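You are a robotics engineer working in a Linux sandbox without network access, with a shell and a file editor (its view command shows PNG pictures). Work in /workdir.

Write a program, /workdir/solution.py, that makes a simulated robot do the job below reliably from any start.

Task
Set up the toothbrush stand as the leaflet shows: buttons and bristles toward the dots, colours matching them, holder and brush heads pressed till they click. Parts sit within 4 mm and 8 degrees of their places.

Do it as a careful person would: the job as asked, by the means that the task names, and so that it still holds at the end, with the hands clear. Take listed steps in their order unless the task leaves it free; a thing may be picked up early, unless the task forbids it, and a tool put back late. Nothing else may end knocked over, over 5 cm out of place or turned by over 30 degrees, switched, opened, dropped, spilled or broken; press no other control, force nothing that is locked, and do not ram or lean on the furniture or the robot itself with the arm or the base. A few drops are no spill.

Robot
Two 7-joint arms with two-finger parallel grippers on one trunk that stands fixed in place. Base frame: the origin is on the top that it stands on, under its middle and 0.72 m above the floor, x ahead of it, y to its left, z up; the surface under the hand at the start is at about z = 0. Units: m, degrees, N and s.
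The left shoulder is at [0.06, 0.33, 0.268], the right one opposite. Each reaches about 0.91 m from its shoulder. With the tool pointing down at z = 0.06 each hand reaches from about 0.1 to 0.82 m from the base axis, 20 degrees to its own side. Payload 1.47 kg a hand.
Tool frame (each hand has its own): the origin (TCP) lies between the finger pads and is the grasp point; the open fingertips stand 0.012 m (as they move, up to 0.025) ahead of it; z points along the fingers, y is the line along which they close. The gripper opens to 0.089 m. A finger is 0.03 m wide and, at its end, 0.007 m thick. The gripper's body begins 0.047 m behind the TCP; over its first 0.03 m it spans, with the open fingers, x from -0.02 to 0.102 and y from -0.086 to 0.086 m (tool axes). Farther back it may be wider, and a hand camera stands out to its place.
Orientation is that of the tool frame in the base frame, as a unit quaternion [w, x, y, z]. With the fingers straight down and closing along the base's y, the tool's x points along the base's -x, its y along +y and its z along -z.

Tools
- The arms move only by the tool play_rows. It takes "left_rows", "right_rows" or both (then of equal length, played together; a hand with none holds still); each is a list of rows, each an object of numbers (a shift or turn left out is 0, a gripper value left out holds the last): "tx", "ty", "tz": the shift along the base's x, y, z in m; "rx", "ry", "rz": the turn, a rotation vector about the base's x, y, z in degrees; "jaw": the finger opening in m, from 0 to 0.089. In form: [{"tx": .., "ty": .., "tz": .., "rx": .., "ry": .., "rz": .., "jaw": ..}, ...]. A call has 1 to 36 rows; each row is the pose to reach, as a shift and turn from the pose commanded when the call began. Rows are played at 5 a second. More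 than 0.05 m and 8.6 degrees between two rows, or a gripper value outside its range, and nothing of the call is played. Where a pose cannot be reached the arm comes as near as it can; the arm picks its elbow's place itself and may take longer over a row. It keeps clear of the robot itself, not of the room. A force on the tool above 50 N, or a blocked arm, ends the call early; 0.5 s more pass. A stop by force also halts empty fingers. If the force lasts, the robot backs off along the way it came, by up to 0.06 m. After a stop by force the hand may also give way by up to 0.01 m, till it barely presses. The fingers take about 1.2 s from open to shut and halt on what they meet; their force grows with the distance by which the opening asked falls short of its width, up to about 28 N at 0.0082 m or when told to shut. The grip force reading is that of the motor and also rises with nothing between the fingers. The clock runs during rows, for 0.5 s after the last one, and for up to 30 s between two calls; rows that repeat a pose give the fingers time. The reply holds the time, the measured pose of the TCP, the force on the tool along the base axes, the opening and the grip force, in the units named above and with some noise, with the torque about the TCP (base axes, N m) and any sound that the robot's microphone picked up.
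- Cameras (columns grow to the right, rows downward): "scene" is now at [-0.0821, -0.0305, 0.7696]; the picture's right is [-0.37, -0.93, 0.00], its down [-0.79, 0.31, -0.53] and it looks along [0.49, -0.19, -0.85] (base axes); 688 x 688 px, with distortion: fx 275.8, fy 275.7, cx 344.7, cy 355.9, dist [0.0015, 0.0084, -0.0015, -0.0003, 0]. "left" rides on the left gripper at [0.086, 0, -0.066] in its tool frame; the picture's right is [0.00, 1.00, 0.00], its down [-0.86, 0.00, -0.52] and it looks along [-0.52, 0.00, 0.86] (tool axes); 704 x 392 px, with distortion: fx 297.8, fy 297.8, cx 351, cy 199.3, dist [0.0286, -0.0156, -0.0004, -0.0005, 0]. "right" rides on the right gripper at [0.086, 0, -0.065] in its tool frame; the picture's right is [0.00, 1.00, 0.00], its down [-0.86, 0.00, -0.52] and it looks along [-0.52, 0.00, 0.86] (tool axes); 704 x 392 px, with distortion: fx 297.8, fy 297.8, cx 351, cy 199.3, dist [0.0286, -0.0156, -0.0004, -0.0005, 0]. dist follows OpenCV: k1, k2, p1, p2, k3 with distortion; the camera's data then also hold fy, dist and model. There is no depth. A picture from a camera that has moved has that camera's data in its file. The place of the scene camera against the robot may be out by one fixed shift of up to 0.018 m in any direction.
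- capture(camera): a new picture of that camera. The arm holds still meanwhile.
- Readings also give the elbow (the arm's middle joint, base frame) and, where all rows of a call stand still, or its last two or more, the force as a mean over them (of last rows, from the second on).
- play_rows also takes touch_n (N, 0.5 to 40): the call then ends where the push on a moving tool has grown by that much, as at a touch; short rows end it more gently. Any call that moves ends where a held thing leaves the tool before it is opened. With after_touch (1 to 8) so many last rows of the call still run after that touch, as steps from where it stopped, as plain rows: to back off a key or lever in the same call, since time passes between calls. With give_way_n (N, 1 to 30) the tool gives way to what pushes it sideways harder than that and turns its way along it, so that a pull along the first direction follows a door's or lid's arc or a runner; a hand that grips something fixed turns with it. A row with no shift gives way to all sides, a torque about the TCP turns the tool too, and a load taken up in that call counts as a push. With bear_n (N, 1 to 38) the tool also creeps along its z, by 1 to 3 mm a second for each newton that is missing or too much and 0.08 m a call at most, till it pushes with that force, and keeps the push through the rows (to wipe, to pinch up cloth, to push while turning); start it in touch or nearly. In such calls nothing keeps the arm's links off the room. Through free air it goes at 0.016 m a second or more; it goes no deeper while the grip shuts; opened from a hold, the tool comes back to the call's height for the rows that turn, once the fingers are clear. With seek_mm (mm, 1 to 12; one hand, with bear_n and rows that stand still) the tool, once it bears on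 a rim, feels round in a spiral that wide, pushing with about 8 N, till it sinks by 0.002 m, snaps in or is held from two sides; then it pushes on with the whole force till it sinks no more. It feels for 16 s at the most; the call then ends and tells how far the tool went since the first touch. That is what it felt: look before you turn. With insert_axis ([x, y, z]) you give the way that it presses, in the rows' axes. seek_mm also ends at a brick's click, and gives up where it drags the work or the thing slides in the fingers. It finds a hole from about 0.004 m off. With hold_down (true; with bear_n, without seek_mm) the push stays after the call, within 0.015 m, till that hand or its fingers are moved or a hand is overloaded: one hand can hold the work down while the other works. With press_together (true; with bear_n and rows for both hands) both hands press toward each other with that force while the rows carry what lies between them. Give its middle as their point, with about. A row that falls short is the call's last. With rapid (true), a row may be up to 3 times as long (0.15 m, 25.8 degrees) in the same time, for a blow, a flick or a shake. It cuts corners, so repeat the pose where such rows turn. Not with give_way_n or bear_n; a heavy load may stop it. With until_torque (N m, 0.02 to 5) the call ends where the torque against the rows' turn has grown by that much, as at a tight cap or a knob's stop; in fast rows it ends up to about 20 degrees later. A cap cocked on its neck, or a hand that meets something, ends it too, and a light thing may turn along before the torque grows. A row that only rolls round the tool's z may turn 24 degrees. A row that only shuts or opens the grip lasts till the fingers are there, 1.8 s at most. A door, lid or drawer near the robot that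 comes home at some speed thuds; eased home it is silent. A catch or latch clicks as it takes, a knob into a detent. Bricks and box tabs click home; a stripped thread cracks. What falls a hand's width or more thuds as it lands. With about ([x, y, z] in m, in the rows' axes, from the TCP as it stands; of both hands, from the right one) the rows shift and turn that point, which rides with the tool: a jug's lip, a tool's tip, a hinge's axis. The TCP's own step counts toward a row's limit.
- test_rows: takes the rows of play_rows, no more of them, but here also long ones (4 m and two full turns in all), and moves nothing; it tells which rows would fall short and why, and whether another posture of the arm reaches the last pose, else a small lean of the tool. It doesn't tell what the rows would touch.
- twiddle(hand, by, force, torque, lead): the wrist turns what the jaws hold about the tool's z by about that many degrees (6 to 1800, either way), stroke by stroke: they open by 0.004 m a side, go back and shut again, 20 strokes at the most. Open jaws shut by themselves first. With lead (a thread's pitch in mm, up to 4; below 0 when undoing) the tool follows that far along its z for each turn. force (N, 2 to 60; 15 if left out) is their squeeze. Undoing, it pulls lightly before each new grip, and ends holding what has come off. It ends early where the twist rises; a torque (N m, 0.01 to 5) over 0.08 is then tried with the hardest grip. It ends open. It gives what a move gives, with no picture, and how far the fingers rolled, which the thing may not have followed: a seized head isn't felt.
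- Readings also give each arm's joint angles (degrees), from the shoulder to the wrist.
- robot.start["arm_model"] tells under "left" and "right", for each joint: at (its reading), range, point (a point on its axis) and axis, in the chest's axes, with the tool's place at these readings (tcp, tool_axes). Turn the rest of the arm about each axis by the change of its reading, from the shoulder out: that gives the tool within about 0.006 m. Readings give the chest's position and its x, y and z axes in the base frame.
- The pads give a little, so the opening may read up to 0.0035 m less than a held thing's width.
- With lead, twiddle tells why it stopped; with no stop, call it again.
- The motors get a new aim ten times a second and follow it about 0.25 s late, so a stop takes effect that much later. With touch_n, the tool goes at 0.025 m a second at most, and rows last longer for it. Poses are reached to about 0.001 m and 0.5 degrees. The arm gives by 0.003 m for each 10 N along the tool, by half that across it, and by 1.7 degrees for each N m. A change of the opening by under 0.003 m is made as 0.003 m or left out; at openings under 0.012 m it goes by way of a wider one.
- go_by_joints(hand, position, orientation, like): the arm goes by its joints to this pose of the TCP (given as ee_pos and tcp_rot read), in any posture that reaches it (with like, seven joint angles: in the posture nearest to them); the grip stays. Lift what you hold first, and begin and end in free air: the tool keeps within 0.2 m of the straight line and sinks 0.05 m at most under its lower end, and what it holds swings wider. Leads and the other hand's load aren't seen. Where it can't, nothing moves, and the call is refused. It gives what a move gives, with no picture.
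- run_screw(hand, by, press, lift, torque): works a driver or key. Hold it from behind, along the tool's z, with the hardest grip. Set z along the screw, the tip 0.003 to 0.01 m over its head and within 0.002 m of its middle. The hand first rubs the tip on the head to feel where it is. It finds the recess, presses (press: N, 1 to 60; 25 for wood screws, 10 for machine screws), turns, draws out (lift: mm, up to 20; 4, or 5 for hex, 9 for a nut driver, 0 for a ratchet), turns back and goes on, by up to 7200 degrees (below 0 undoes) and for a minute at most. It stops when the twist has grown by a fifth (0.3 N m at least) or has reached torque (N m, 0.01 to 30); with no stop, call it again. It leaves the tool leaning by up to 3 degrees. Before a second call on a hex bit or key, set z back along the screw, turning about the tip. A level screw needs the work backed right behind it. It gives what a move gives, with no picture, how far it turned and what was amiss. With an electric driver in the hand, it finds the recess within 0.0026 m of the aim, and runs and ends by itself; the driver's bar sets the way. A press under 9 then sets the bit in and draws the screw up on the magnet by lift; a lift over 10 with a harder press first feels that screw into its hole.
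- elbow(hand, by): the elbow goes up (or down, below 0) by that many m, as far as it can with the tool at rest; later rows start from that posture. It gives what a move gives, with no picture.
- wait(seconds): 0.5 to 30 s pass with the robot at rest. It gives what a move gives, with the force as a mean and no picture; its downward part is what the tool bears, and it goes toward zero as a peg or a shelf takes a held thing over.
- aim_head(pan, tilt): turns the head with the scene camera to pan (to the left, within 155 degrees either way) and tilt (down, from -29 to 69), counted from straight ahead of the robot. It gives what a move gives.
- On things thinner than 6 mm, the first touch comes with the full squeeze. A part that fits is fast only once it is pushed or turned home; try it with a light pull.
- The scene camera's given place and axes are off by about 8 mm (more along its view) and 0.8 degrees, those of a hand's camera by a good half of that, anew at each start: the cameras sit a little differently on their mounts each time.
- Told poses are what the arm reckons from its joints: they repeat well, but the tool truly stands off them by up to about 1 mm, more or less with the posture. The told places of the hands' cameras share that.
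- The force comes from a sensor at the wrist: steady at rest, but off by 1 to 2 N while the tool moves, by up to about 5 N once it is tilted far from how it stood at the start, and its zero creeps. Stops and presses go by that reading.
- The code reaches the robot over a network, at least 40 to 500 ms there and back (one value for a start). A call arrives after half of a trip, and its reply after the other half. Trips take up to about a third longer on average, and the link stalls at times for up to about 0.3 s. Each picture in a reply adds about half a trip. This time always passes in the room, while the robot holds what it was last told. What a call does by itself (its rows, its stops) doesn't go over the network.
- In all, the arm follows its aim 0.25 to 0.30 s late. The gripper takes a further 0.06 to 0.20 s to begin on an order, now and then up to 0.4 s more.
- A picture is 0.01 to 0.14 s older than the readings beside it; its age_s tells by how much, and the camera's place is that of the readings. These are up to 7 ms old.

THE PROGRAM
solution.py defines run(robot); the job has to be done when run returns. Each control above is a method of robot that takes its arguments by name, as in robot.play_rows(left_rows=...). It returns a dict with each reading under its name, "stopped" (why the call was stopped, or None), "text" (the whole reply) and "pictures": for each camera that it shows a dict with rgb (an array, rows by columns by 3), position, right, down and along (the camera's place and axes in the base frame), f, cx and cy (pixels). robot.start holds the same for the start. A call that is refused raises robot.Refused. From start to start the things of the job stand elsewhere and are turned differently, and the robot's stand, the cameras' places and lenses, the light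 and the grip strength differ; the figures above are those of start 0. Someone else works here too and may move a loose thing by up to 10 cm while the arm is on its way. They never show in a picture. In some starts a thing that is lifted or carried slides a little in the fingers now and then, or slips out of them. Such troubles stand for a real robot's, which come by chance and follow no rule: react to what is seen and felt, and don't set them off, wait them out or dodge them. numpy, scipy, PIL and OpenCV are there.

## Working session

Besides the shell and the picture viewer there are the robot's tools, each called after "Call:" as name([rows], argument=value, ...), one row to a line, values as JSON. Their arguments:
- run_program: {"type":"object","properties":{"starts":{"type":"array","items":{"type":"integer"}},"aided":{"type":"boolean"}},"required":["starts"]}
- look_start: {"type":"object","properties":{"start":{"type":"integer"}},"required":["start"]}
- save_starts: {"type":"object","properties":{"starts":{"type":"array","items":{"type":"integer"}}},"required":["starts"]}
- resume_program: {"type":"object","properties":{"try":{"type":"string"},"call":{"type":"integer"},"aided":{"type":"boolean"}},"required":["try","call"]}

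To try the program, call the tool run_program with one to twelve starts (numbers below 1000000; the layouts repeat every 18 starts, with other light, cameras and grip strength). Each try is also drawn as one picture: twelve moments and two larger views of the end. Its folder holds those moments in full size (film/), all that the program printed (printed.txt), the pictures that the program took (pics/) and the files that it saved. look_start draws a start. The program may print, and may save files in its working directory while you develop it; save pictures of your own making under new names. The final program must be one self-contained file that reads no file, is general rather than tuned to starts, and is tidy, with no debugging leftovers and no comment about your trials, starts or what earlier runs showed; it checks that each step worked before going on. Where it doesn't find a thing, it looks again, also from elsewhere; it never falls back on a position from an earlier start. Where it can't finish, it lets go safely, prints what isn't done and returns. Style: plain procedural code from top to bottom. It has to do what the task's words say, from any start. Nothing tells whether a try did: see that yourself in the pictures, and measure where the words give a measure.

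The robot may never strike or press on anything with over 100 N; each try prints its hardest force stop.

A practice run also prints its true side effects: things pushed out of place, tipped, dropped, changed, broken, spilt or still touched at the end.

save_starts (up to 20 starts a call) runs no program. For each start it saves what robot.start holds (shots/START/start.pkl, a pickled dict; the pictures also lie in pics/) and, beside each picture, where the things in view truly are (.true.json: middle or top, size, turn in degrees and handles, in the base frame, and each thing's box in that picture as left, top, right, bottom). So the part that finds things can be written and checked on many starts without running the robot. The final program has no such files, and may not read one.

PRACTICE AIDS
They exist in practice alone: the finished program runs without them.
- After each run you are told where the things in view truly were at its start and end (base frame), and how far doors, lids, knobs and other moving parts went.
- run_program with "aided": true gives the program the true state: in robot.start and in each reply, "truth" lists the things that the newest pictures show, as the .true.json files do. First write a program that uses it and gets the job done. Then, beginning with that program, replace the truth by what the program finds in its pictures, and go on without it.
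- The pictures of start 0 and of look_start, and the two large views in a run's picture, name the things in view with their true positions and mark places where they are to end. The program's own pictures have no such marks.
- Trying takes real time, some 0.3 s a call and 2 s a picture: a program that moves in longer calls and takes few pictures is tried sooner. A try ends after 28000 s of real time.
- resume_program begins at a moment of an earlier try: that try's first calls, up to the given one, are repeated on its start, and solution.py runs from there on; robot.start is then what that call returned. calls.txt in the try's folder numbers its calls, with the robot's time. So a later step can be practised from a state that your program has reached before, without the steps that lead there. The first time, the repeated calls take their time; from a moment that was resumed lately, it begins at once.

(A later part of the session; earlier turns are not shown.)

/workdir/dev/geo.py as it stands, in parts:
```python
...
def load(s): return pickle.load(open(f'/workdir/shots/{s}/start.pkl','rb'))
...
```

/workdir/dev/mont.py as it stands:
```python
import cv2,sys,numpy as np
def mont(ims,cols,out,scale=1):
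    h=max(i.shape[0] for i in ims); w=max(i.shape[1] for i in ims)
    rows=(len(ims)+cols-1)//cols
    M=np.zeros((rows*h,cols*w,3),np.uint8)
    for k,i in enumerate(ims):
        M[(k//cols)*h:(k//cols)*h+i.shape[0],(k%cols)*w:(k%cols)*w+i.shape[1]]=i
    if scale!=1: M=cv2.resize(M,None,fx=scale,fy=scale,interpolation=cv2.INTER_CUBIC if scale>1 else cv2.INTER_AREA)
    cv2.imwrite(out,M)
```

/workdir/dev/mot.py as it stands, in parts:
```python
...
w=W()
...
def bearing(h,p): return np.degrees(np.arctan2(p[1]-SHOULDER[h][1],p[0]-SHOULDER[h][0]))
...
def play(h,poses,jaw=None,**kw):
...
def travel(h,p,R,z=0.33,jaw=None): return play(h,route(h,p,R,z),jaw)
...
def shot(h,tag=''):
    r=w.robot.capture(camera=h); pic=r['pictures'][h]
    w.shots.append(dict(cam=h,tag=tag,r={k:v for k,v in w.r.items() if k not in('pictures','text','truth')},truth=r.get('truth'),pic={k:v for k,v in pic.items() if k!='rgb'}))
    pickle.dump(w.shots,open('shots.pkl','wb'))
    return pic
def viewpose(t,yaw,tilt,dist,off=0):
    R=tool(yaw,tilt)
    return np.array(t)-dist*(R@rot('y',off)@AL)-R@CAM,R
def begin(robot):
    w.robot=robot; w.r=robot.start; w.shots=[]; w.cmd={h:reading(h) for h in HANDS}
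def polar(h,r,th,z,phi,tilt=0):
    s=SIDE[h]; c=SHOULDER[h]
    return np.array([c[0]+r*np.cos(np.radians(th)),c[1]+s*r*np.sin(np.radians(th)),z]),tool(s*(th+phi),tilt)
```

Call:
run_program(starts=[18,20,21,23,26,29,31,35], aided=true)

```text
start 18: the program ran to its end; ended at 87 s after 45 calls; force stops 0; side effects: none; picture: runs/008_start18/film.png
truly, at the start (base frame, m): toothbrush base middle [0.264, -0.261, 0.013], turned 45.0 degrees; toothbrush handle middle [0.425, -0.28, 0.07], turned -43.0 degrees; colour ring middle [0.128, -0.12, 0.004], turned -154.0 degrees; bristle cover middle [0.342, 0.106, 0.013], turned -66.0 degrees; toothbrush handle middle [0.418, -0.448, 0.07], turned -51.0 degrees; colour ring middle [0.075, -0.146, 0.004], turned 169.0 degrees; bristle cover middle [0.409, -0.14, 0.013], turned -44.0 degrees; toothbrush handle middle [0.64, -0.343, 0.07], turned -13.0 degrees; colour ring middle [0.173, -0.152, 0.004], turned -30.0 degrees; bristle cover middle [0.142, 0.115, 0.013], turned 174.0 degrees; toothbrush handle middle [0.608, -0.434, 0.07], turned -40.0 degrees; colour ring middle [0.356, -0.083, 0.004], turned -17.0 degrees; bristle cover middle [0.49, -0.197, 0.013], turned 122.0 degrees; tooth tumbler middle [0.5, -0.342, 0.038], turned 130.0 degrees; mint paste tube middle [0.701, -0.389, 0.056], turned -174.0 degrees; sand timer middle [0.347, -0.525, 0.038], turned 142.0 degrees
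truly, at the end (base frame, m): toothbrush base middle [0.264, -0.261, 0.013], turned 45.0 degrees; toothbrush handle middle [0.425, -0.28, 0.07], turned -43.0 degrees; colour ring middle [0.128, -0.12, 0.004], turned -154.0 degrees; bristle cover middle [0.342, 0.106, 0.013], turned -66.0 degrees; toothbrush handle middle [0.418, -0.448, 0.07], turned -51.0 degrees; colour ring middle [0.075, -0.146, 0.004], turned 169.0 degrees; bristle cover middle [0.409, -0.14, 0.013], turned -44.0 degrees; toothbrush handle middle [0.64, -0.343, 0.07], turned -13.0 degrees; colour ring middle [0.173, -0.152, 0.004], turned -30.0 degrees; bristle cover middle [0.142, 0.115, 0.013], turned 174.0 degrees; toothbrush handle middle [0.608, -0.434, 0.07], turned -40.0 degrees; colour ring middle [0.356, -0.083, 0.004], turned -17.0 degrees; bristle cover middle [0.49, -0.197, 0.013], turned 122.0 degrees; tooth tumbler middle [0.5, -0.342, 0.038], turned 130.0 degrees; mint paste tube middle [0.701, -0.389, 0.056], turned -174.0 degrees; sand timer middle [0.347, -0.525, 0.038], turned 142.0 degrees

start 20: the program ran to its end; ended at 72 s after 44 calls; force stops 0; side effects: none; picture: runs/008_start20/film.png
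truly, at the start (base frame, m): toothbrush base middle [0.288, 0.293, 0.013], turned 136.0 degrees; toothbrush handle middle [0.33, 0.081, 0.07], turned -111.0 degrees; colour ring middle [0.433, 0.288, 0.004], turned 136.0 degrees; bristle cover middle [0.403, 0.517, 0.013], turned -155.0 degrees; toothbrush handle middle [0.259, 0.083, 0.07], turned -143.0 degrees; colour ring middle [0.354, 0.408, 0.004], turned 87.0 degrees; bristle cover middle [0.347, 0.474, 0.013], turned 32.0 degrees; toothbrush handle middle [0.189, 0.024, 0.07], turned -117.0 degrees; colour ring middle [0.715, 0.277, 0.004], turned -146.0 degrees; bristle cover middle [0.642, 0.328, 0.013], turned 127.0 degrees; toothbrush handle middle [0.095, 0.013, 0.07], turned -119.0 degrees; colour ring middle [0.372, 0.364, 0.004], turned -176.0 degrees; bristle cover middle [0.664, 0.559, 0.013], turned 124.0 degrees; tooth tumbler middle [0.223, 0.181, 0.038], turned -68.0 degrees; mint paste tube middle [0.254, -0.045, 0.056], turned 77.0 degrees; sand timer middle [0.154, 0.086, 0.038], turned -138.0 degrees
truly, at the end (base frame, m): toothbrush base middle [0.288, 0.293, 0.013], turned 136.0 degrees; toothbrush handle middle [0.33, 0.081, 0.07], turned -111.0 degrees; colour ring middle [0.433, 0.288, 0.004], turned 136.0 degrees; bristle cover middle [0.403, 0.517, 0.013], turned -155.0 degrees; toothbrush handle middle [0.259, 0.083, 0.07], turned -143.0 degrees; colour ring middle [0.354, 0.408, 0.004], turned 87.0 degrees; bristle cover middle [0.347, 0.474, 0.013], turned 32.0 degrees; toothbrush handle middle [0.189, 0.024, 0.07], turned -117.0 degrees; colour ring middle [0.715, 0.277, 0.004], turned -146.0 degrees; bristle cover middle [0.642, 0.328, 0.013], turned 127.0 degrees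; toothbrush handle middle [0.095, 0.013, 0.07], turned -119.0 degrees; colour ring middle [0.372, 0.364, 0.004], turned -176.0 degrees; bristle cover middle [0.664, 0.559, 0.013], turned 124.0 degrees; tooth tumbler middle [0.223, 0.181, 0.038], turned -68.0 degrees; mint paste tube middle [0.254, -0.045, 0.056], turned 77.0 degrees; sand timer middle [0.154, 0.086, 0.038], turned -138.0 degrees

start 21: the program ran to its end; ended at 69 s after 45 calls; force stops 0; side effects: none; picture: runs/008_start21/film.png
truly, at the start (base frame, m): toothbrush base middle [0.345, -0.308, 0.013], turned 136.0 degrees; toothbrush handle middle [0.162, -0.212, 0.07], turned 118.0 degrees; colour ring middle [0.505, -0.231, 0.004], turned 66.0 degrees; bristle cover middle [0.629, -0.632, 0.013], turned -25.0 degrees; toothbrush handle middle [0.219, -0.159, 0.07], turned 138.0 degrees; colour ring middle [0.488, -0.185, 0.004], turned -19.0 degrees; toothbrush handle middle [0.125, -0.028, 0.07], turned 129.0 degrees; colour ring middle [0.383, -0.181, 0.004], turned -67.0 degrees; bristle cover middle [0.596, -0.279, 0.013], turned 75.0 degrees; toothbrush handle middle [0.139, 0.042, 0.07], turned 98.0 degrees; colour ring middle [0.665, -0.598, 0.004], turned -154.0 degrees; bristle cover middle [0.622, -0.359, 0.013], turned 90.0 degrees; tooth tumbler middle [0.29, -0.017, 0.038], turned 111.0 degrees; mint paste tube middle [0.033, -0.129, 0.056], turned 68.0 degrees; sand timer middle [-0.093, -0.127, 0.038], turned 105.0 degrees; toothbrush head middle [0.533, -0.648, 0.042], turned 132.0 degrees
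truly, at the end (base frame, m): toothbrush base middle [0.345, -0.308, 0.013], turned 136.0 degrees; toothbrush handle middle [0.162, -0.212, 0.07], turned 118.0 degrees; colour ring middle [0.505, -0.231, 0.004], turned 66.0 degrees; bristle cover middle [0.629, -0.632, 0.013], turned -25.0 degrees; toothbrush handle middle [0.219, -0.159, 0.07], turned 138.0 degrees; colour ring middle [0.488, -0.185, 0.004], turned -19.0 degrees; bristle cover middle [0.254, -0.394, 0.013], turned 10.0 degrees; toothbrush handle middle [0.125, -0.028, 0.07], turned 129.0 degrees; colour ring middle [0.383, -0.181, 0.004], turned -67.0 degrees; bristle cover middle [0.596, -0.279, 0.013], turned 75.0 degrees; toothbrush handle middle [0.139, 0.042, 0.07], turned 98.0 degrees; colour ring middle [0.665, -0.598, 0.004], turned -154.0 degrees; bristle cover middle [0.622, -0.359, 0.013], turned 90.0 degrees; tooth tumbler middle [0.29, -0.017, 0.038], turned 111.0 degrees; mint paste tube middle [0.033, -0.129, 0.056], turned 68.0 degrees; sand timer middle [-0.093, -0.127, 0.038], turned 105.0 degrees

start 23: the program ran to its end; ended at 67 s after 45 calls; force stops 0; side effects: none; picture: runs/008_start23/film.png
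truly, at the start (base frame, m): toothbrush base middle [0.367, -0.283, 0.013], turned 137.0 degrees; toothbrush handle middle [0.478, -0.422, 0.07], turned -28.0 degrees; colour ring middle [0.36, 0.093, 0.004], turned -16.0 degrees; bristle cover middle [0.092, -0.25, 0.013], turned 166.0 degrees; toothbrush handle middle [0.434, -0.452, 0.07], turned -41.0 degrees; colour ring middle [0.09, 0.05, 0.004], turned 90.0 degrees; bristle cover middle [0.084, -0.109, 0.013], turned 123.0 degrees; toothbrush handle middle [0.546, -0.379, 0.07], turned -61.0 degrees; colour ring middle [0.29, -0.022, 0.004], turned 152.0 degrees; bristle cover middle [0.323, -0.38, 0.013], turned -93.0 degrees; toothbrush handle middle [0.581, -0.521, 0.07], turned -76.0 degrees; colour ring middle [0.218, -0.288, 0.004], turned 61.0 degrees; bristle cover middle [0.256, 0.035, 0.013], turned -75.0 degrees; tooth tumbler middle [0.794, -0.422, 0.038], turned -153.0 degrees; mint paste tube middle [0.691, -0.376, 0.056], turned 90.0 degrees; sand timer middle [0.44, -0.207, 0.038], turned 159.0 degrees
truly, at the end (base frame, m): toothbrush base middle [0.367, -0.283, 0.013], turned 137.0 degrees; toothbrush handle middle [0.478, -0.422, 0.07], turned -28.0 degrees; colour ring middle [0.36, 0.093, 0.004], turned -16.0 degrees; bristle cover middle [0.092, -0.25, 0.013], turned 166.0 degrees; toothbrush handle middle [0.434, -0.452, 0.07], turned -41.0 degrees; colour ring middle [0.09, 0.05, 0.004], turned 90.0 degrees; bristle cover middle [0.084, -0.109, 0.013], turned 123.0 degrees; toothbrush handle middle [0.546, -0.379, 0.07], turned -61.0 degrees; colour ring middle [0.29, -0.022, 0.004], turned 152.0 degrees; bristle cover middle [0.323, -0.38, 0.013], turned -93.0 degrees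; toothbrush handle middle [0.581, -0.521, 0.07], turned -76.0 degrees; colour ring middle [0.218, -0.288, 0.004], turned 61.0 degrees; bristle cover middle [0.256, 0.035, 0.013], turned -75.0 degrees; tooth tumbler middle [0.794, -0.422, 0.038], turned -153.0 degrees; mint paste tube middle [0.691, -0.376, 0.056], turned 90.0 degrees; sand timer middle [0.44, -0.207, 0.038], turned 159.0 degrees

start 26: the program ran to its end; ended at 94 s after 45 calls; force stops 0; side effects: none; picture: runs/008_start26/film.png
truly, at the start (base frame, m): toothbrush base middle [0.346, -0.31, 0.013], turned -147.0 degrees; toothbrush handle middle [0.573, -0.291, 0.07], turned -66.0 degrees; colour ring middle [0.149, -0.241, 0.004], turned -90.0 degrees; bristle cover middle [-0.032, -0.246, 0.013], turned -6.0 degrees; toothbrush handle middle [0.616, -0.349, 0.07], turned -76.0 degrees; colour ring middle [0.294, -0.159, 0.004], turned 89.0 degrees; bristle cover middle [0.342, 0.044, 0.013], turned -108.0 degrees; toothbrush handle middle [0.558, -0.419, 0.07], turned -50.0 degrees; colour ring middle [0.272, 0.166, 0.004], turned 41.0 degrees; bristle cover middle [0.061, -0.093, 0.013], turned 49.0 degrees; toothbrush handle middle [0.624, -0.527, 0.07], turned -26.0 degrees; colour ring middle [-0.041, -0.162, 0.004], turned 36.0 degrees; bristle cover middle [0.186, -0.183, 0.013], turned 29.0 degrees; tooth tumbler middle [0.714, -0.468, 0.038], turned -73.0 degrees; mint paste tube middle [0.38, -0.497, 0.056], turned 177.0 degrees; sand timer middle [0.443, -0.583, 0.038], turned -161.0 degrees
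truly, at the end (base frame, m): toothbrush base middle [0.346, -0.31, 0.013], turned -147.0 degrees; toothbrush handle middle [0.573, -0.291, 0.07], turned -66.0 degrees; colour ring middle [0.149, -0.241, 0.004], turned -90.0 degrees; bristle cover middle [-0.032, -0.246, 0.013], turned -6.0 degrees; toothbrush handle middle [0.616, -0.349, 0.07], turned -76.0 degrees; colour ring middle [0.294, -0.159, 0.004], turned 89.0 degrees; bristle cover middle [0.342, 0.044, 0.013], turned -108.0 degrees; toothbrush handle middle [0.558, -0.419, 0.07], turned -50.0 degrees; colour ring middle [0.272, 0.166, 0.004], turned 41.0 degrees; bristle cover middle [0.061, -0.093, 0.013], turned 49.0 degrees; toothbrush handle middle [0.624, -0.527, 0.07], turned -26.0 degrees; colour ring middle [-0.041, -0.162, 0.004], turned 36.0 degrees; bristle cover middle [0.186, -0.183, 0.013], turned 29.0 degrees; tooth tumbler middle [0.714, -0.468, 0.038], turned -73.0 degrees; mint paste tube middle [0.38, -0.497, 0.056], turned 177.0 degrees; sand timer middle [0.443, -0.583, 0.038], turned -161.0 degrees

start 29: the program ran to its end; ended at 60 s after 44 calls; force stops 0; side effects: none; picture: runs/008_start29/film.png
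truly, at the start (base frame, m): toothbrush base middle [0.328, 0.395, 0.013], turned -47.0 degrees; toothbrush handle middle [0.397, 0.137, 0.07], turned -162.0 degrees; colour ring middle [0.753, 0.363, 0.004], turned -49.0 degrees; bristle cover middle [0.706, 0.31, 0.013], turned -161.0 degrees; toothbrush handle middle [0.305, 0.154, 0.07], turned -156.0 degrees; colour ring middle [0.487, 0.658, 0.004], turned -149.0 degrees; bristle cover middle [0.437, 0.202, 0.013], turned 112.0 degrees; toothbrush handle middle [0.207, 0.044, 0.07], turned -130.0 degrees; colour ring middle [0.36, 0.534, 0.004], turned 112.0 degrees; bristle cover middle [0.497, 0.461, 0.013], turned 161.0 degrees; toothbrush handle middle [0.27, 0.01, 0.07], turned -169.0 degrees; colour ring middle [0.512, 0.292, 0.004], turned 88.0 degrees; bristle cover middle [0.534, 0.521, 0.013], turned 163.0 degrees; tooth tumbler middle [0.287, 0.253, 0.038], turned -69.0 degrees; mint paste tube middle [0.147, -0.03, 0.056], turned 52.0 degrees; sand timer middle [0.168, 0.263, 0.038], turned 149.0 degrees
truly, at the end (base frame, m): toothbrush base middle [0.328, 0.395, 0.013], turned -47.0 degrees; toothbrush handle middle [0.397, 0.137, 0.07], turned -162.0 degrees; colour ring middle [0.753, 0.363, 0.004], turned -49.0 degrees; bristle cover middle [0.706, 0.31, 0.013], turned -161.0 degrees; toothbrush handle middle [0.305, 0.154, 0.07], turned -156.0 degrees; colour ring middle [0.487, 0.658, 0.004], turned -149.0 degrees; bristle cover middle [0.437, 0.202, 0.013], turned 112.0 degrees; toothbrush handle middle [0.207, 0.044, 0.07], turned -130.0 degrees; colour ring middle [0.36, 0.534, 0.004], turned 112.0 degrees; bristle cover middle [0.497, 0.461, 0.013], turned 161.0 degrees; toothbrush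 handle middle [0.27, 0.01, 0.07], turned -169.0 degrees; colour ring middle [0.512, 0.292, 0.004], turned 88.0 degrees; bristle cover middle [0.534, 0.521, 0.013], turned 163.0 degrees; tooth tumbler middle [0.287, 0.253, 0.038], turned -69.0 degrees; mint paste tube middle [0.147, -0.03, 0.056], turned 52.0 degrees; sand timer middle [0.168, 0.263, 0.038], turned 149.0 degrees

start 31: the program ran to its end; ended at 70 s after 45 calls; force stops 0; side effects: none; picture: runs/008_start31/film.png
truly, at the start (base frame, m): toothbrush base middle [0.3, -0.195, 0.013], turned -45.0 degrees; toothbrush handle middle [0.444, -0.306, 0.07], turned -36.0 degrees; colour ring middle [0.214, -0.257, 0.004], turned -57.0 degrees; bristle cover middle [0.25, 0.157, 0.013], turned -137.0 degrees; toothbrush handle middle [0.543, -0.309, 0.07], turned -72.0 degrees; colour ring middle [0.073, -0.148, 0.004], turned 171.0 degrees; bristle cover middle [0.281, -0.041, 0.013], turned -112.0 degrees; toothbrush handle middle [0.513, -0.401, 0.07], turned -64.0 degrees; colour ring middle [0.109, 0.229, 0.004], turned -78.0 degrees; bristle cover middle [0.034, 0.109, 0.013], turned -25.0 degrees; toothbrush handle middle [0.513, -0.484, 0.07], turned -25.0 degrees; colour ring middle [0.124, -0.018, 0.012], turned -169.0 degrees; bristle cover middle [0.133, -0.195, 0.013], turned 5.0 degrees; tooth tumbler middle [0.274, -0.365, 0.038], turned -117.0 degrees; mint paste tube middle [0.589, -0.441, 0.056], turned 164.0 degrees; sand timer middle [0.604, -0.313, 0.038], turned 46.0 degrees
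truly, at the end (base frame, m): toothbrush base middle [0.3, -0.195, 0.013], turned -45.0 degrees; toothbrush handle middle [0.444, -0.306, 0.07], turned -36.0 degrees; colour ring middle [0.214, -0.257, 0.004], turned -57.0 degrees; bristle cover middle [0.25, 0.157, 0.013], turned -137.0 degrees; toothbrush handle middle [0.543, -0.309, 0.07], turned -72.0 degrees; colour ring middle [0.073, -0.148, 0.004], turned 171.0 degrees; bristle cover middle [0.281, -0.041, 0.013], turned -112.0 degrees; toothbrush handle middle [0.513, -0.401, 0.07], turned -64.0 degrees; colour ring middle [0.109, 0.229, 0.004], turned -78.0 degrees; bristle cover middle [0.034, 0.109, 0.013], turned -25.0 degrees; toothbrush handle middle [0.513, -0.484, 0.07], turned -25.0 degrees; colour ring middle [0.124, -0.018, 0.012], turned -169.0 degrees; bristle cover middle [0.133, -0.195, 0.013], turned 5.0 degrees; tooth tumbler middle [0.274, -0.365, 0.038], turned -117.0 degrees; mint paste tube middle [0.589, -0.441, 0.056], turned 164.0 degrees; sand timer middle [0.604, -0.313, 0.038], turned 46.0 degrees

start 35: the program ran to its end; ended at 60 s after 44 calls; force stops 0; side effects: none; picture: runs/008_start35/film.png
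truly, at the start (base frame, m): toothbrush base middle [0.378, 0.272, 0.013], turned -131.0 degrees; toothbrush handle middle [0.277, 0.123, 0.07], turned -123.0 degrees; colour ring middle [0.603, 0.585, 0.004], turned 154.0 degrees; bristle cover middle [0.402, 0.58, 0.013], turned 133.0 degrees; toothbrush handle middle [0.247, 0.029, 0.07], turned -144.0 degrees; colour ring middle [0.55, 0.275, 0.004], turned 39.0 degrees; bristle cover middle [0.28, 0.412, 0.013], turned 88.0 degrees; toothbrush handle middle [0.078, 0.106, 0.07], turned -167.0 degrees; colour ring middle [0.292, 0.366, 0.004], turned -44.0 degrees; bristle cover middle [0.486, 0.611, 0.013], turned 34.0 degrees; toothbrush handle middle [0.184, 0.039, 0.07], turned -175.0 degrees; colour ring middle [0.437, 0.444, 0.004], turned 174.0 degrees; bristle cover middle [0.439, 0.536, 0.013], turned 6.0 degrees; tooth tumbler middle [0.333, 0.053, 0.038], turned -124.0 degrees; mint paste tube middle [0.221, -0.057, 0.056], turned 106.0 degrees; sand timer middle [0.107, -0.108, 0.038], turned -167.0 degrees
truly, at the end (base frame, m): toothbrush base middle [0.378, 0.272, 0.013], turned -131.0 degrees; toothbrush handle middle [0.277, 0.123, 0.07], turned -123.0 degrees; colour ring middle [0.603, 0.585, 0.004], turned 154.0 degrees; bristle cover middle [0.402, 0.58, 0.013], turned 133.0 degrees; toothbrush handle middle [0.247, 0.029, 0.07], turned -144.0 degrees; colour ring middle [0.55, 0.275, 0.004], turned 39.0 degrees; bristle cover middle [0.28, 0.412, 0.013], turned 88.0 degrees; toothbrush handle middle [0.078, 0.106, 0.07], turned -167.0 degrees; colour ring middle [0.292, 0.366, 0.004], turned -44.0 degrees; bristle cover middle [0.486, 0.611, 0.013], turned 34.0 degrees; toothbrush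 handle middle [0.184, 0.039, 0.07], turned -175.0 degrees; colour ring middle [0.437, 0.444, 0.004], turned 174.0 degrees; bristle cover middle [0.439, 0.536, 0.013], turned 6.0 degrees; tooth tumbler middle [0.333, 0.053, 0.038], turned -124.0 degrees; mint paste tube middle [0.221, -0.057, 0.056], turned 106.0 degrees; sand timer middle [0.107, -0.108, 0.038], turned -167.0 degrees
```

```bash
cd /workdir; cat runs/008_start*/log.txt | awk '{for(i=1;i<=NF;i++) if($i=="off" && ($(i+1)>2 || $(i+2)>1.5)) print}' | cut -c1-330 | head -20; python3 -c "
import sys;sys.path.insert(0,'dev')
from mont import *
import glob
fs=sorted(glob.glob('runs/008_start26/pics/*.png'))[3:]
ims=[cv2.rotate(cv2.imread(f),cv2.ROTATE_180) for f in fs]
mont(ims[:9]+ims[17:20],3,'tmp/a.png',0.8)
"
```

```text
(no output)
```

View /workdir/tmp/a.png

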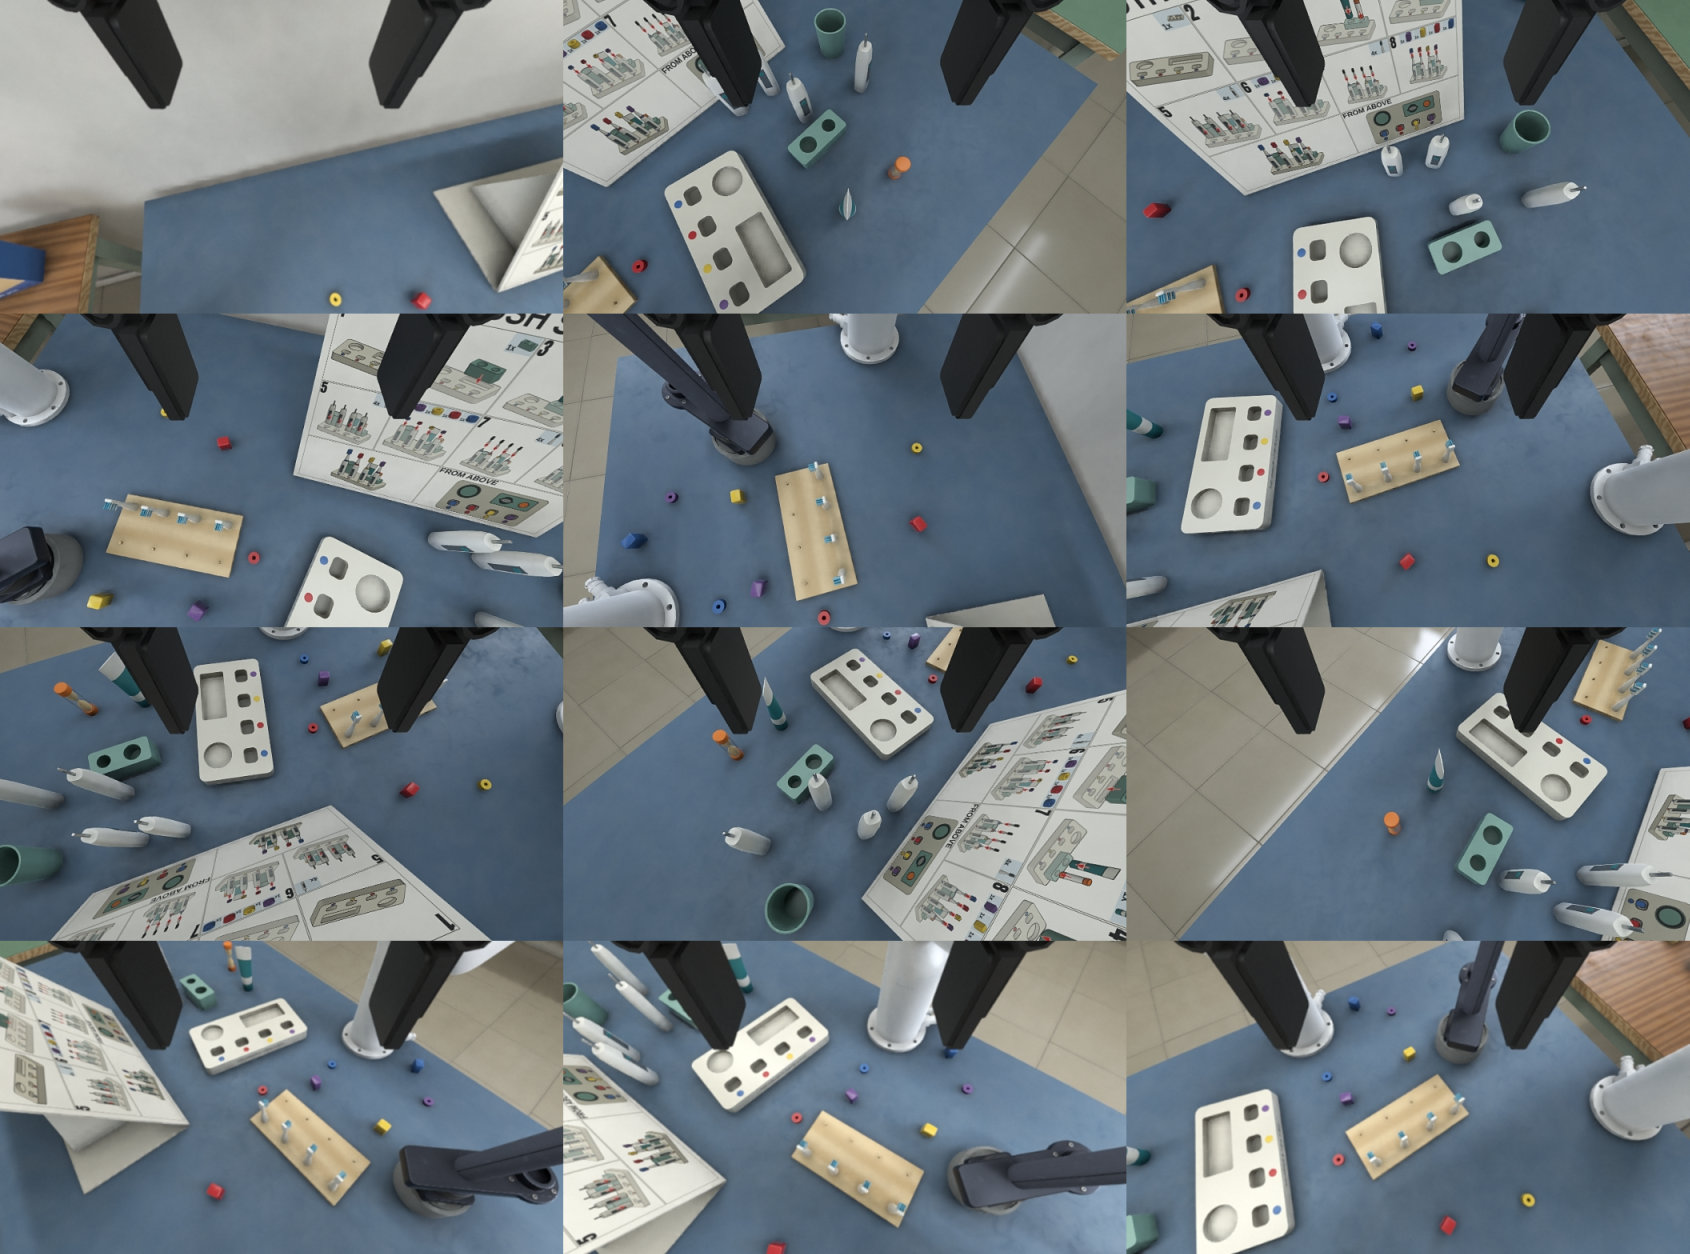

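```bash
cd /workdir; cat > dev/data.py <<'E'
import numpy as np, cv2, pickle, json, glob, sys
from scipy.spatial.transform import Rotation
np.set_printoptions(precision=4,suppress=True,linewidth=200)
def shots(run):
    S=pickle.load(open(f'/workdir/runs/{run}/shots.pkl','rb'))
    fs=sorted(glob.glob(f'/workdir/runs/{run}/pics/*.png'))[3:]
    for s,f in zip(S,fs):
        assert f.endswith(s['cam']+'.png')
        s['pic']['rgb']=cv2.imread(f)[:,:,::-1].copy(); s['file']=f
    return S
def alltruth(S):
    T={}
    for s in S:
        t=s['truth'] or []
        for x in (t['things'] if isinstance(t,dict) else t):
            if not any(y['name']==x['name'] and np.linalg.norm(np.subtract(y['centre'],x['centre']))<0.005 for y in T.values()): T[len(T)]=x
    return list(T.values())
RUNS=['008_start%d'%s for s in (18,20,21,23,26,29,31,35)]
def rz(a): return Rotation.from_euler('z',a,degrees=True).as_matrix()
def proj(p,P,d=None):
    R=np.array([p['right'],p['down'],p['along']]).T; o=np.array(p['position'])
    f=1
    if d is not None:
        o=o+R@d[:3]; R=R@Rotation.from_rotvec(d[3:6]).as_matrix(); f=1+(d[6] if len(d)>6 else 0)
    c=(P-o)@R; x=c[...,0]/c[...,2]; y=c[...,1]/c[...,2]; r2=x*x+y*y; k1,k2,p1,p2,_=p['dist']
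    s=1+k1*r2+k2*r2*r2
    return np.stack([p['cx']+f*p['f']*(x*s+2*p1*x*y+p2*(r2+2*x*x)),p['cy']+f*p['fy']*(y*s+p1*(r2+2*y*y)+2*p2*x*y)],-1)
def ortho(p,c,yaw,z,hx,hy,res,d=None):
    X,Y=np.meshgrid(np.arange(-hx,hx+1e-9,res),np.arange(hy,-hy-1e-9,-res))
    P=np.stack([X,Y,0*X],-1)@rz(yaw).T+[c[0],c[1],z]
    uv=proj(p,P,d).astype(np.float32)
    return cv2.remap(p['rgb'],uv[...,0],uv[...,1],cv2.INTER_CUBIC)
E
python3 -c "
import sys;sys.path.insert(0,'dev')
from data import *
from mont import mont
names={}
ims=[]
for run in RUNS:
    S=shots(run); T=alltruth(S)
    for t in T: names[t['name']]=t['size']
    print(run,len(T),[(t['name'][-7:],t['centre'],t['yaw']) for t in T if 'leaf' in t['name'] or 'holder' in t['name'] or 'bottle' in t['name']])
    b=[t for t in T if t['name']=='toothbrush base'][0]
    s=[s for s in S if s['tag']=='base'][0]
    ims.append(ortho(s['pic'],b['centre'],b['yaw'],0.026,0.14,0.08,0.0005)[:,:,::-1])
    M=[]
    for s in S:
        if s['cam']=='scene': continue
        q=s['r'][s['cam']+'_tcp_rot']; R=Rotation.from_quat([*q[1:],q[0]]).as_matrix()
        M.append(np.r_[(s['pic']['position']-s['r'][s['cam']+'_ee_pos'])@R*1000,s['pic']['along']@R])
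    if run==RUNS[0]:print(np.mean(M[1:17],0),np.std(M[1:17],0))
print(names)
mont(ims[:6],3,'tmp/a.png')
"
```

```text
008_start18 17 []
[ 86.4003  -0.1059 -66.6754  -0.5177   0.0004   0.8555] [0.4872 0.477  0.2832 0.0015 0.0018 0.0009]
008_start20 16 []
008_start21 18 []
008_start23 16 []
008_start26 17 []
008_start29 16 []
008_start31 16 []
008_start35 17 []
{'toothbrush base': [0.25, 0.132, 0.026], 'toothbrush handle': [0.029, 0.024, 0.14], 'colour ring': [0.018, 0.018, 0.008], 'bristle cover': [0.017, 0.021, 0.026], 'tooth tumbler': [0.058, 0.058, 0.075], 'mint paste tube': [0.041, 0.029, 0.112], 'sand timer': [0.023, 0.023, 0.075], 'toothbrush head': [0.015, 0.018, 0.068]}
```

View /workdir/tmp/a.png

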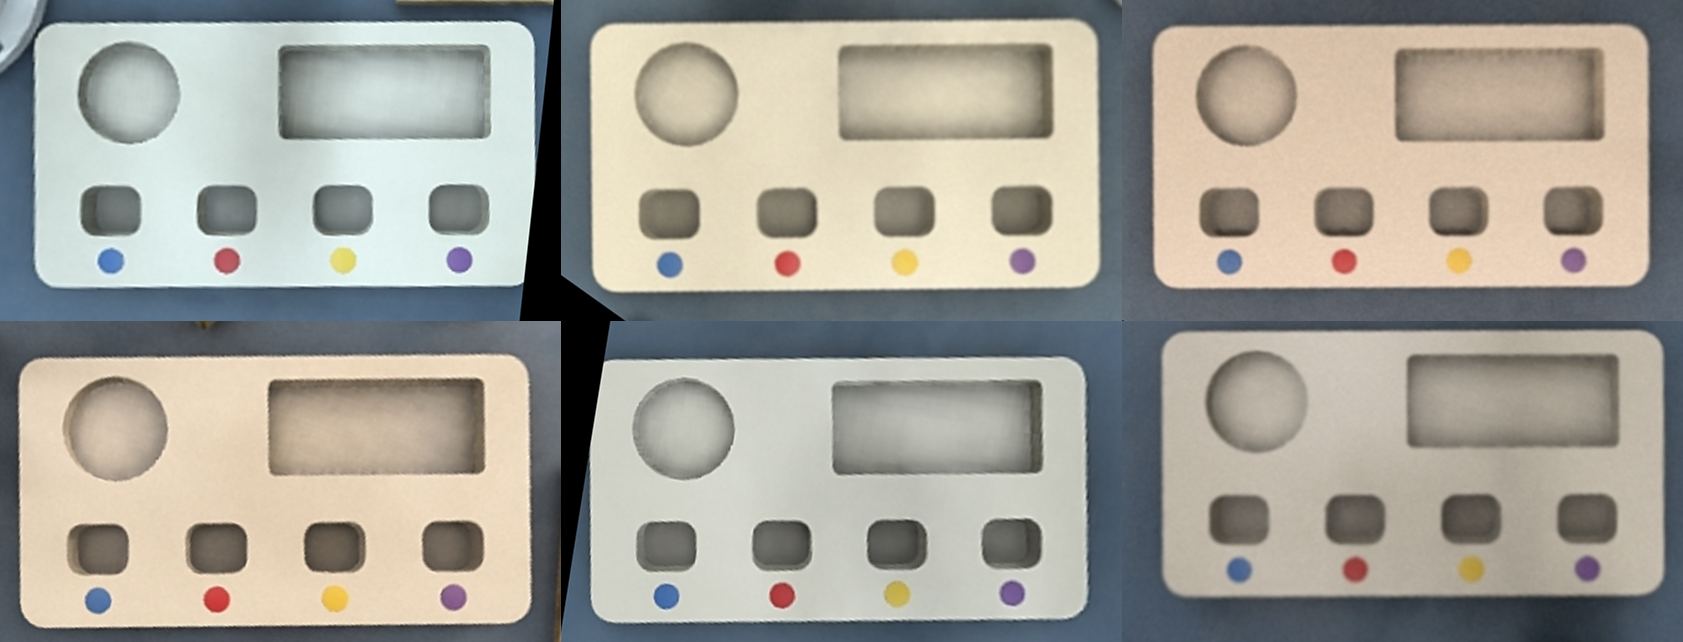

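```bash
cd /workdir; cat > dev/ba.py <<'E'
import sys;sys.path.insert(0,'/workdir/dev')
from data import *
from scipy.optimize import least_squares
def rrect(cx,cy,a,b,r,step=0.003,ref=None):
    A,B,Rr=ref or (a,b,r)
    P=[];N=[]
    for k in range(4):
        sx,sy=[(1,1),(-1,1),(-1,-1),(1,-1)][k]
        n=max(2,int(Rr*1.57/step))
        for t in (np.arange(n)+.5)/n*np.pi/2+k*np.pi/2:
            P.append((sx*(a-r)+r*np.cos(t),sy*(b-r)+r*np.sin(t)));N.append((np.cos(t),np.sin(t)))
        L=(A-Rr) if k%2==0 else (B-Rr); n=int(2*L/step)
        for t in (np.arange(n)+.5)/max(n,1)*2-1:
            P.append((t*(a-r),sy*b) if k%2==0 else (sx*a,t*(b-r)));N.append((0,sy) if k%2==0 else (sx,0))
    return np.array(P)+[cx,cy],np.array(N)
G0=dict(a=.125,b=.066,r=.01,px=.058,dy=-.052,dr=.0065,wy=-.027,wa=.015,wb=.0125,wr=.007,tx=-.078,ty=.031,tr=.0255,hx=.05,hy=.031,ha=.0525,hb=.0235,hr=.004)
def model(g):
    out=[rrect(0,0,g['a'],g['b'],g['r'],0.005,(.125,.066,.01))]
    for k in (-1.5,-.5,.5,1.5):
        out.append(rrect(k*g['px'],g['dy'],g['dr'],g['dr'],g['dr'],0.002,(.0065,)*3))
        out.append(rrect(k*g['px'],g['wy'],g['wa'],g['wb'],g['wr'],0.003,(.015,.0125,.007)))
    out.append(rrect(g['tx'],g['ty'],g['tr'],g['tr'],g['tr'],0.004,(.0255,)*3))
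    out.append(rrect(g['hx'],g['hy'],g['ha'],g['hb'],g['hr'],0.005,(.0525,.0235,.004)))
    P=np.concatenate([o[0] for o in out]);N=np.concatenate([o[1]*(1 if i==0 else -1) for i,o in enumerate(out)])
    idx=np.concatenate([np.full(len(o[0]),i) for i,o in enumerate(out)])
    return np.c_[P,np.zeros(len(P))],np.c_[N,np.zeros(len(P))],idx
def search(img,uv,n,L):
    s=np.arange(-L-1,L+1.01,0.5); t=np.c_[-n[:,1],n[:,0]]
    prof=0
    for k in (-1,0,1):
        q=(uv[:,None]+s[None,:,None]*n[:,None]+k*t[:,None]).astype(np.float32)
        prof=prof+cv2.remap(img,q[...,0],q[...,1],cv2.INTER_LINEAR)/3
    g=(prof[:,:-2]-prof[:,2:]).sum(-1); s=s[1:-1]
    g=g*(prof[:,2:].max(-1)>45)
    j=np.clip(np.argmax((g*np.exp(-.5*(s/L)**2))[:,1:-1],1)+1,1,len(s)-2); i=np.arange(len(uv))
    a,b,c=g[i,j-1],g[i,j],g[i,j+1]
    off=np.clip((a-c)/(2*(a-2*b+c)-1e-6),-1,1)
    return s[j]+.5*off,b
def solve(run,freeg=True,freef=False,tags=('base','survey'),verbose=True,G=G0,cam=None):
    S=shots(run);T=alltruth(S); b=[t for t in T if t['name']=='toothbrush base'][0]
    V=[s for s in S if s['tag'] in tags]
    keys=list(G)
    x=np.r_[b['centre'][:2],0.026,np.radians(b['yaw']),np.zeros(7),[G[k] for k in keys]]
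    free=np.ones(len(x),bool); free[10]=freef; free[11:]=freeg
    if freeg: free[11+keys.index('px')]=not freef
    def world(x):
        P,N,idx=model(dict(zip(keys,x[11:]))); R=rz(np.degrees(x[3])); return P@R.T+x[:3],N@R.T,idx
    for L in (12,8,5,3,2,2):
        P,N,idx=world(x); obs=[]
        for s in V:
            p=s['pic']; uv=proj(p,P,x[4:11]); tn=proj(p,P+1e-4*np.cross([0,0,1],N),x[4:11])-uv
            n=np.c_[tn[:,1],-tn[:,0]]; n/=np.linalg.norm(n,axis=1)[:,None]
            n*=np.sign(((proj(p,P+1e-4*N,x[4:11])-uv)*n).sum(1))[:,None]
            ok=(uv[:,0]>15)&(uv[:,0]<689)&(uv[:,1]>15)&(uv[:,1]<377)&((P-p['position'])@p['along']>0.05)
            isdot=(idx%2==1)&(idx<9)
            ok&=isdot|(((p['position']-P)*N).sum(1)<0.0)
            if ok.sum()<20: continue
            d,st=search(p['rgb'].astype(np.float32),uv[ok],n[ok],L)
            k=np.where(ok)[0][st>20]
            obs.append((p,k,n[k],uv[k]+d[st>20,None]*n[k]))
        def res(z):
            y=x.copy();y[free]=z;P,_,_=world(y)
            return np.concatenate([((proj(p,P[k],y[4:11])-u)*n).sum(1) for p,k,n,u in obs]+[y[4:7]/0.005,y[7:10]/0.01,(y[11:]-[G[k] for k in keys])/(0.0001 if L>4 else 0.002)])
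        r=least_squares(res,x[free],loss='cauchy',f_scale=max(.4,L/4),x_scale=0.001,max_nfev=15); x[free]=r.x
    P,_,_=world(x)
    per=[np.median(np.abs(((proj(p,P[k],x[4:11])-u)*n).sum(1))) for p,k,n,u in obs]
    if verbose: print(run,'pos',((x[:2]-b['centre'][:2])*1000).round(1),(x[2]*1000).round(1),round(np.degrees(x[3])-b['yaw'],2),'cam',(x[4:7]*1000).round(1),np.degrees(x[7:10]).round(2),x[10].round(4),np.round(per,2))
    return x,keys
if __name__=='__main__':
    X=[solve(r)[0] for r in RUNS]
    for k,m,s in zip(G0,np.mean(X,0)[11:],np.std(X,0)[11:]): print(k,round(m*1000,2),round(s*1000,2),end='; ')
    print()
    X=[solve(r,freef=True)[0] for r in RUNS]
E
time python3 dev/ba.py
```

```text
008_start18 pos [0.4 0.7] 26.0 0.28 cam [4.2 0.1 0.5] [-0.17 -0.23 -0.11] 0.0 [0.12 0.12 0.07 0.29 0.07 0.13 0.09 0.09 0.11 0.06 0.07 0.07 0.19]
008_start20 pos [ 0.5 -0.6] 25.6 0.31 cam [ 1.  -5.   3.1] [-0.17 -0.09  0.22] 0.0 [0.09 0.2  0.15 0.12 0.07 0.11 0.12 0.12 0.15 0.91 0.33 0.12 0.26]
008_start21 pos [ 0.5 -0.9] 26.5 0.31 cam [-0.3 -0.5 -3.8] [ 0.07  0.02 -0.09] 0.0 [0.21 0.32 0.09 0.2  0.13 0.17 0.11 0.11 0.15 0.22 0.09 0.08 0.12]
008_start23 pos [-0.9  1.1] 27.8 0.22 cam [-2.   3.2  6.1] [-0.26 -0.17  0.22] 0.0 [0.11 0.14 0.17 0.17 0.07 0.16 0.07 0.18 0.23 0.14 0.1  0.15 0.09]
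008_start26 pos [-0.5 -0.4] 26.6 0.12 cam [ 2.8 -0.1 -2.4] [-0.35  0.22  0.37] 0.0 [0.06 0.1  0.13 0.08 0.08 0.1  0.09 0.1  0.13 0.08 0.07 0.09 0.07]
008_start29 pos [ 1.2 -0.6] 26.0 0.38 cam [-3.3  7.7  2.7] [-0.18  0.17 -0.17] 0.0 [0.47 0.19 0.13 0.12 0.18 0.15 0.07 0.15 0.25 0.22 0.19 0.11]
008_start31 pos [0.  0.4] 26.5 -0.05 cam [-2.1  0.7 -2.6] [-0.16 -0.26 -0.3 ] 0.0 [0.17 0.05 0.13 0.06 0.14 0.08 0.09 0.1  0.07 0.08 0.05 0.12 0.18 0.2 ]
008_start35 pos [-1.5 -1.4] 26.6 -0.16 cam [ -1.4  -5.4 -10.2] [-0.02 -0.28  0.63] 0.0 [0.45 0.71 0.28 0.13 0.21 0.1  0.19 0.1  0.09 0.13 0.07 0.08 0.15]
a 125.08 0.12; b 66.13 0.11; r 12.76 0.19; px 57.98 0.03; dy -52.98 0.05; dr 6.28 0.08; wy -27.99 0.05; wa 14.95 0.08; wb 12.46 0.08; wr 8.33 0.08; tx -77.97 0.03; ty 30.93 0.04; tr 25.6 0.04; hx 49.98 0.05; hy 30.95 0.08; ha 53.03 0.07; hb 23.52 0.08; hr 4.83 0.11; 
008_start18 pos [0.4 0.7] 26.0 0.28 cam [ 4.3  0.1 -0.1] [-0.18 -0.23 -0.11] 0.0014 [0.12 0.12 0.08 0.29 0.07 0.14 0.1  0.09 0.12 0.05 0.07 0.06 0.2 ]
008_start20 pos [ 0.6 -0.6] 25.6 0.31 cam [ 1.  -5.   3.4] [-0.16 -0.09  0.22] -0.0006 [0.09 0.22 0.15 0.11 0.07 0.12 0.13 0.12 0.15 0.91 0.34 0.12 0.26]
008_start21 pos [ 0.5 -0.9] 26.5 0.31 cam [-0.3 -0.5 -4.2] [ 0.07  0.02 -0.09] 0.0009 [0.21 0.32 0.1  0.2  0.12 0.17 0.1  0.11 0.16 0.23 0.09 0.08 0.12]
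008_start23 pos [-0.9  1.1] 27.8 0.22 cam [-2.   3.2  6. ] [-0.26 -0.18  0.22] 0.0003 [0.1  0.14 0.17 0.16 0.07 0.15 0.06 0.18 0.23 0.14 0.11 0.14 0.09]
008_start26 pos [-0.5 -0.4] 26.6 0.13 cam [ 2.8 -0.1 -2.6] [-0.35  0.22  0.37] 0.0006 [0.06 0.1  0.12 0.07 0.08 0.09 0.09 0.1  0.13 0.09 0.07 0.09 0.07]
008_start29 pos [ 1.2 -0.6] 26.0 0.38 cam [-3.3  7.7  2.1] [-0.19  0.17 -0.17] 0.0015 [0.47 0.21 0.15 0.13 0.18 0.14 0.07 0.16 0.26 0.22 0.18 0.12]
008_start31 pos [0.  0.4] 26.5 -0.05 cam [-2.1  0.6 -3.1] [-0.17 -0.26 -0.3 ] 0.0013 [0.16 0.05 0.14 0.06 0.14 0.08 0.09 0.09 0.07 0.08 0.05 0.14 0.18 0.2 ]
008_start35 pos [-1.5 -1.4] 26.5 -0.15 cam [ -1.4  -5.5 -11.2] [-0.03 -0.28  0.62] 0.0026 [0.44 0.74 0.28 0.14 0.18 0.1  0.16 0.09 0.09 0.13 0.07 0.07 0.15]
real	0m53.717s
user	1m35.415s
sys	0m0.208s
```

```bash
cd /workdir
cat dev/mot.py > solution.py; cat >> solution.py <<'E'
def go(h,pr,z,tag):
    travel(h,*pr,z=z); play(h,[w.cmd[h]]*2); shot(h,tag)
def run(robot):
    begin(robot)
    h='right'; o='left'
    travel(o,*polar(o,0.24,-10,0.42,-40 if (SIDE[o]*w.r[o+'_joint angles'][6])*SIDE[o]>0 else 40),z=0.42)
    c=np.array([0.346,-0.31,0.026]); th=bearing(h,c)
    for phi,tilt,d in [(200,-15,0.30),(270,0,0.3),(330,-15,0.3),(150,0,0.3),(90,-20,0.3),(30,0,0.3)]:
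        go(h,viewpose(c,th+phi,tilt,d,10),0.3,'base')
    go(h,viewpose([0.624,-0.527,0.08],64,35,0.2,0),0.25,'handle')
    go(h,viewpose([0.624,-0.527,0.08],19,20,0.2,0),0.25,'handle')
    go(h,viewpose([0.624,-0.527,0.09],-26,10,0.22,0),0.25,'handle')
    go(h,viewpose([0.624,-0.527,0.14],-60,-25,0.14,0),0.25,'handle')
    go(h,viewpose([0.38,-0.497,0.06],87,30,0.18,0),0.22,'tube')
    go(h,viewpose([0.38,-0.497,0.06],-3,20,0.19,0),0.22,'tube')
    go(h,viewpose([0.443,-0.583,0.04],90,25,0.16,0),0.22,'timer')
    go(h,viewpose([0.714,-0.468,0.04],50,10,0.22,0),0.22,'tumbler')
    go(h,viewpose([0.48,-0.42,0.03],-50,-20,0.24,0),0.25,'holder')
    go(h,viewpose([0.22,-0.03,0.05],45,10,0.18,0),0.22,'head')
    go(h,viewpose([0.22,-0.03,0.05],135,20,0.18,0),0.22,'head')
    go(h,viewpose([0.22,-0.03,0.05],180,10,0.18,0),0.22,'head')
    go(h,viewpose([0.186,-0.183,0.013],119,0,0.15,0),0.22,'cover')
    go(h,viewpose([0.186,-0.183,0.013],209,0,0.15,0),0.22,'cover')
    go(h,viewpose([0.294,-0.159,0.004],140,0,0.15,0),0.22,'ring')
E
```

```text
(no output)
```

Call:
run_program(starts=[26], aided=true)

```text
start 26: the program ran to its end; ended at 166 s after 71 calls; force stops 0; side effects: none; picture: runs/009_start26/film.png
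truly, at the start (base frame, m): toothbrush base middle [0.346, -0.31, 0.013], turned -147.0 degrees; toothbrush handle middle [0.573, -0.291, 0.07], turned -66.0 degrees; colour ring middle [0.149, -0.241, 0.004], turned -90.0 degrees; bristle cover middle [-0.032, -0.246, 0.013], turned -6.0 degrees; toothbrush handle middle [0.616, -0.349, 0.07], turned -76.0 degrees; colour ring middle [0.294, -0.159, 0.004], turned 89.0 degrees; bristle cover middle [0.342, 0.044, 0.013], turned -108.0 degrees; toothbrush handle middle [0.558, -0.419, 0.07], turned -50.0 degrees; colour ring middle [0.272, 0.166, 0.004], turned 41.0 degrees; bristle cover middle [0.061, -0.093, 0.013], turned 49.0 degrees; toothbrush handle middle [0.624, -0.527, 0.07], turned -26.0 degrees; colour ring middle [-0.041, -0.162, 0.004], turned 36.0 degrees; bristle cover middle [0.186, -0.183, 0.013], turned 29.0 degrees; tooth tumbler middle [0.714, -0.468, 0.038], turned -73.0 degrees; mint paste tube middle [0.38, -0.497, 0.056], turned 177.0 degrees; sand timer middle [0.443, -0.583, 0.038], turned -161.0 degrees
truly, at the end (base frame, m): toothbrush base middle [0.346, -0.31, 0.013], turned -147.0 degrees; toothbrush handle middle [0.573, -0.291, 0.07], turned -66.0 degrees; colour ring middle [0.149, -0.241, 0.004], turned -90.0 degrees; bristle cover middle [-0.032, -0.246, 0.013], turned -6.0 degrees; toothbrush handle middle [0.616, -0.349, 0.07], turned -76.0 degrees; colour ring middle [0.294, -0.159, 0.004], turned 89.0 degrees; bristle cover middle [0.342, 0.044, 0.013], turned -108.0 degrees; toothbrush handle middle [0.558, -0.419, 0.07], turned -50.0 degrees; colour ring middle [0.272, 0.166, 0.004], turned 41.0 degrees; bristle cover middle [0.061, -0.093, 0.013], turned 49.0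 degrees; toothbrush handle middle [0.624, -0.527, 0.07], turned -26.0 degrees; colour ring middle [-0.041, -0.162, 0.004], turned 36.0 degrees; bristle cover middle [0.186, -0.183, 0.013], turned 29.0 degrees; tooth tumbler middle [0.714, -0.468, 0.038], turned -73.0 degrees; mint paste tube middle [0.38, -0.497, 0.056], turned 177.0 degrees; sand timer middle [0.443, -0.583, 0.038], turned -161.0 degrees
```

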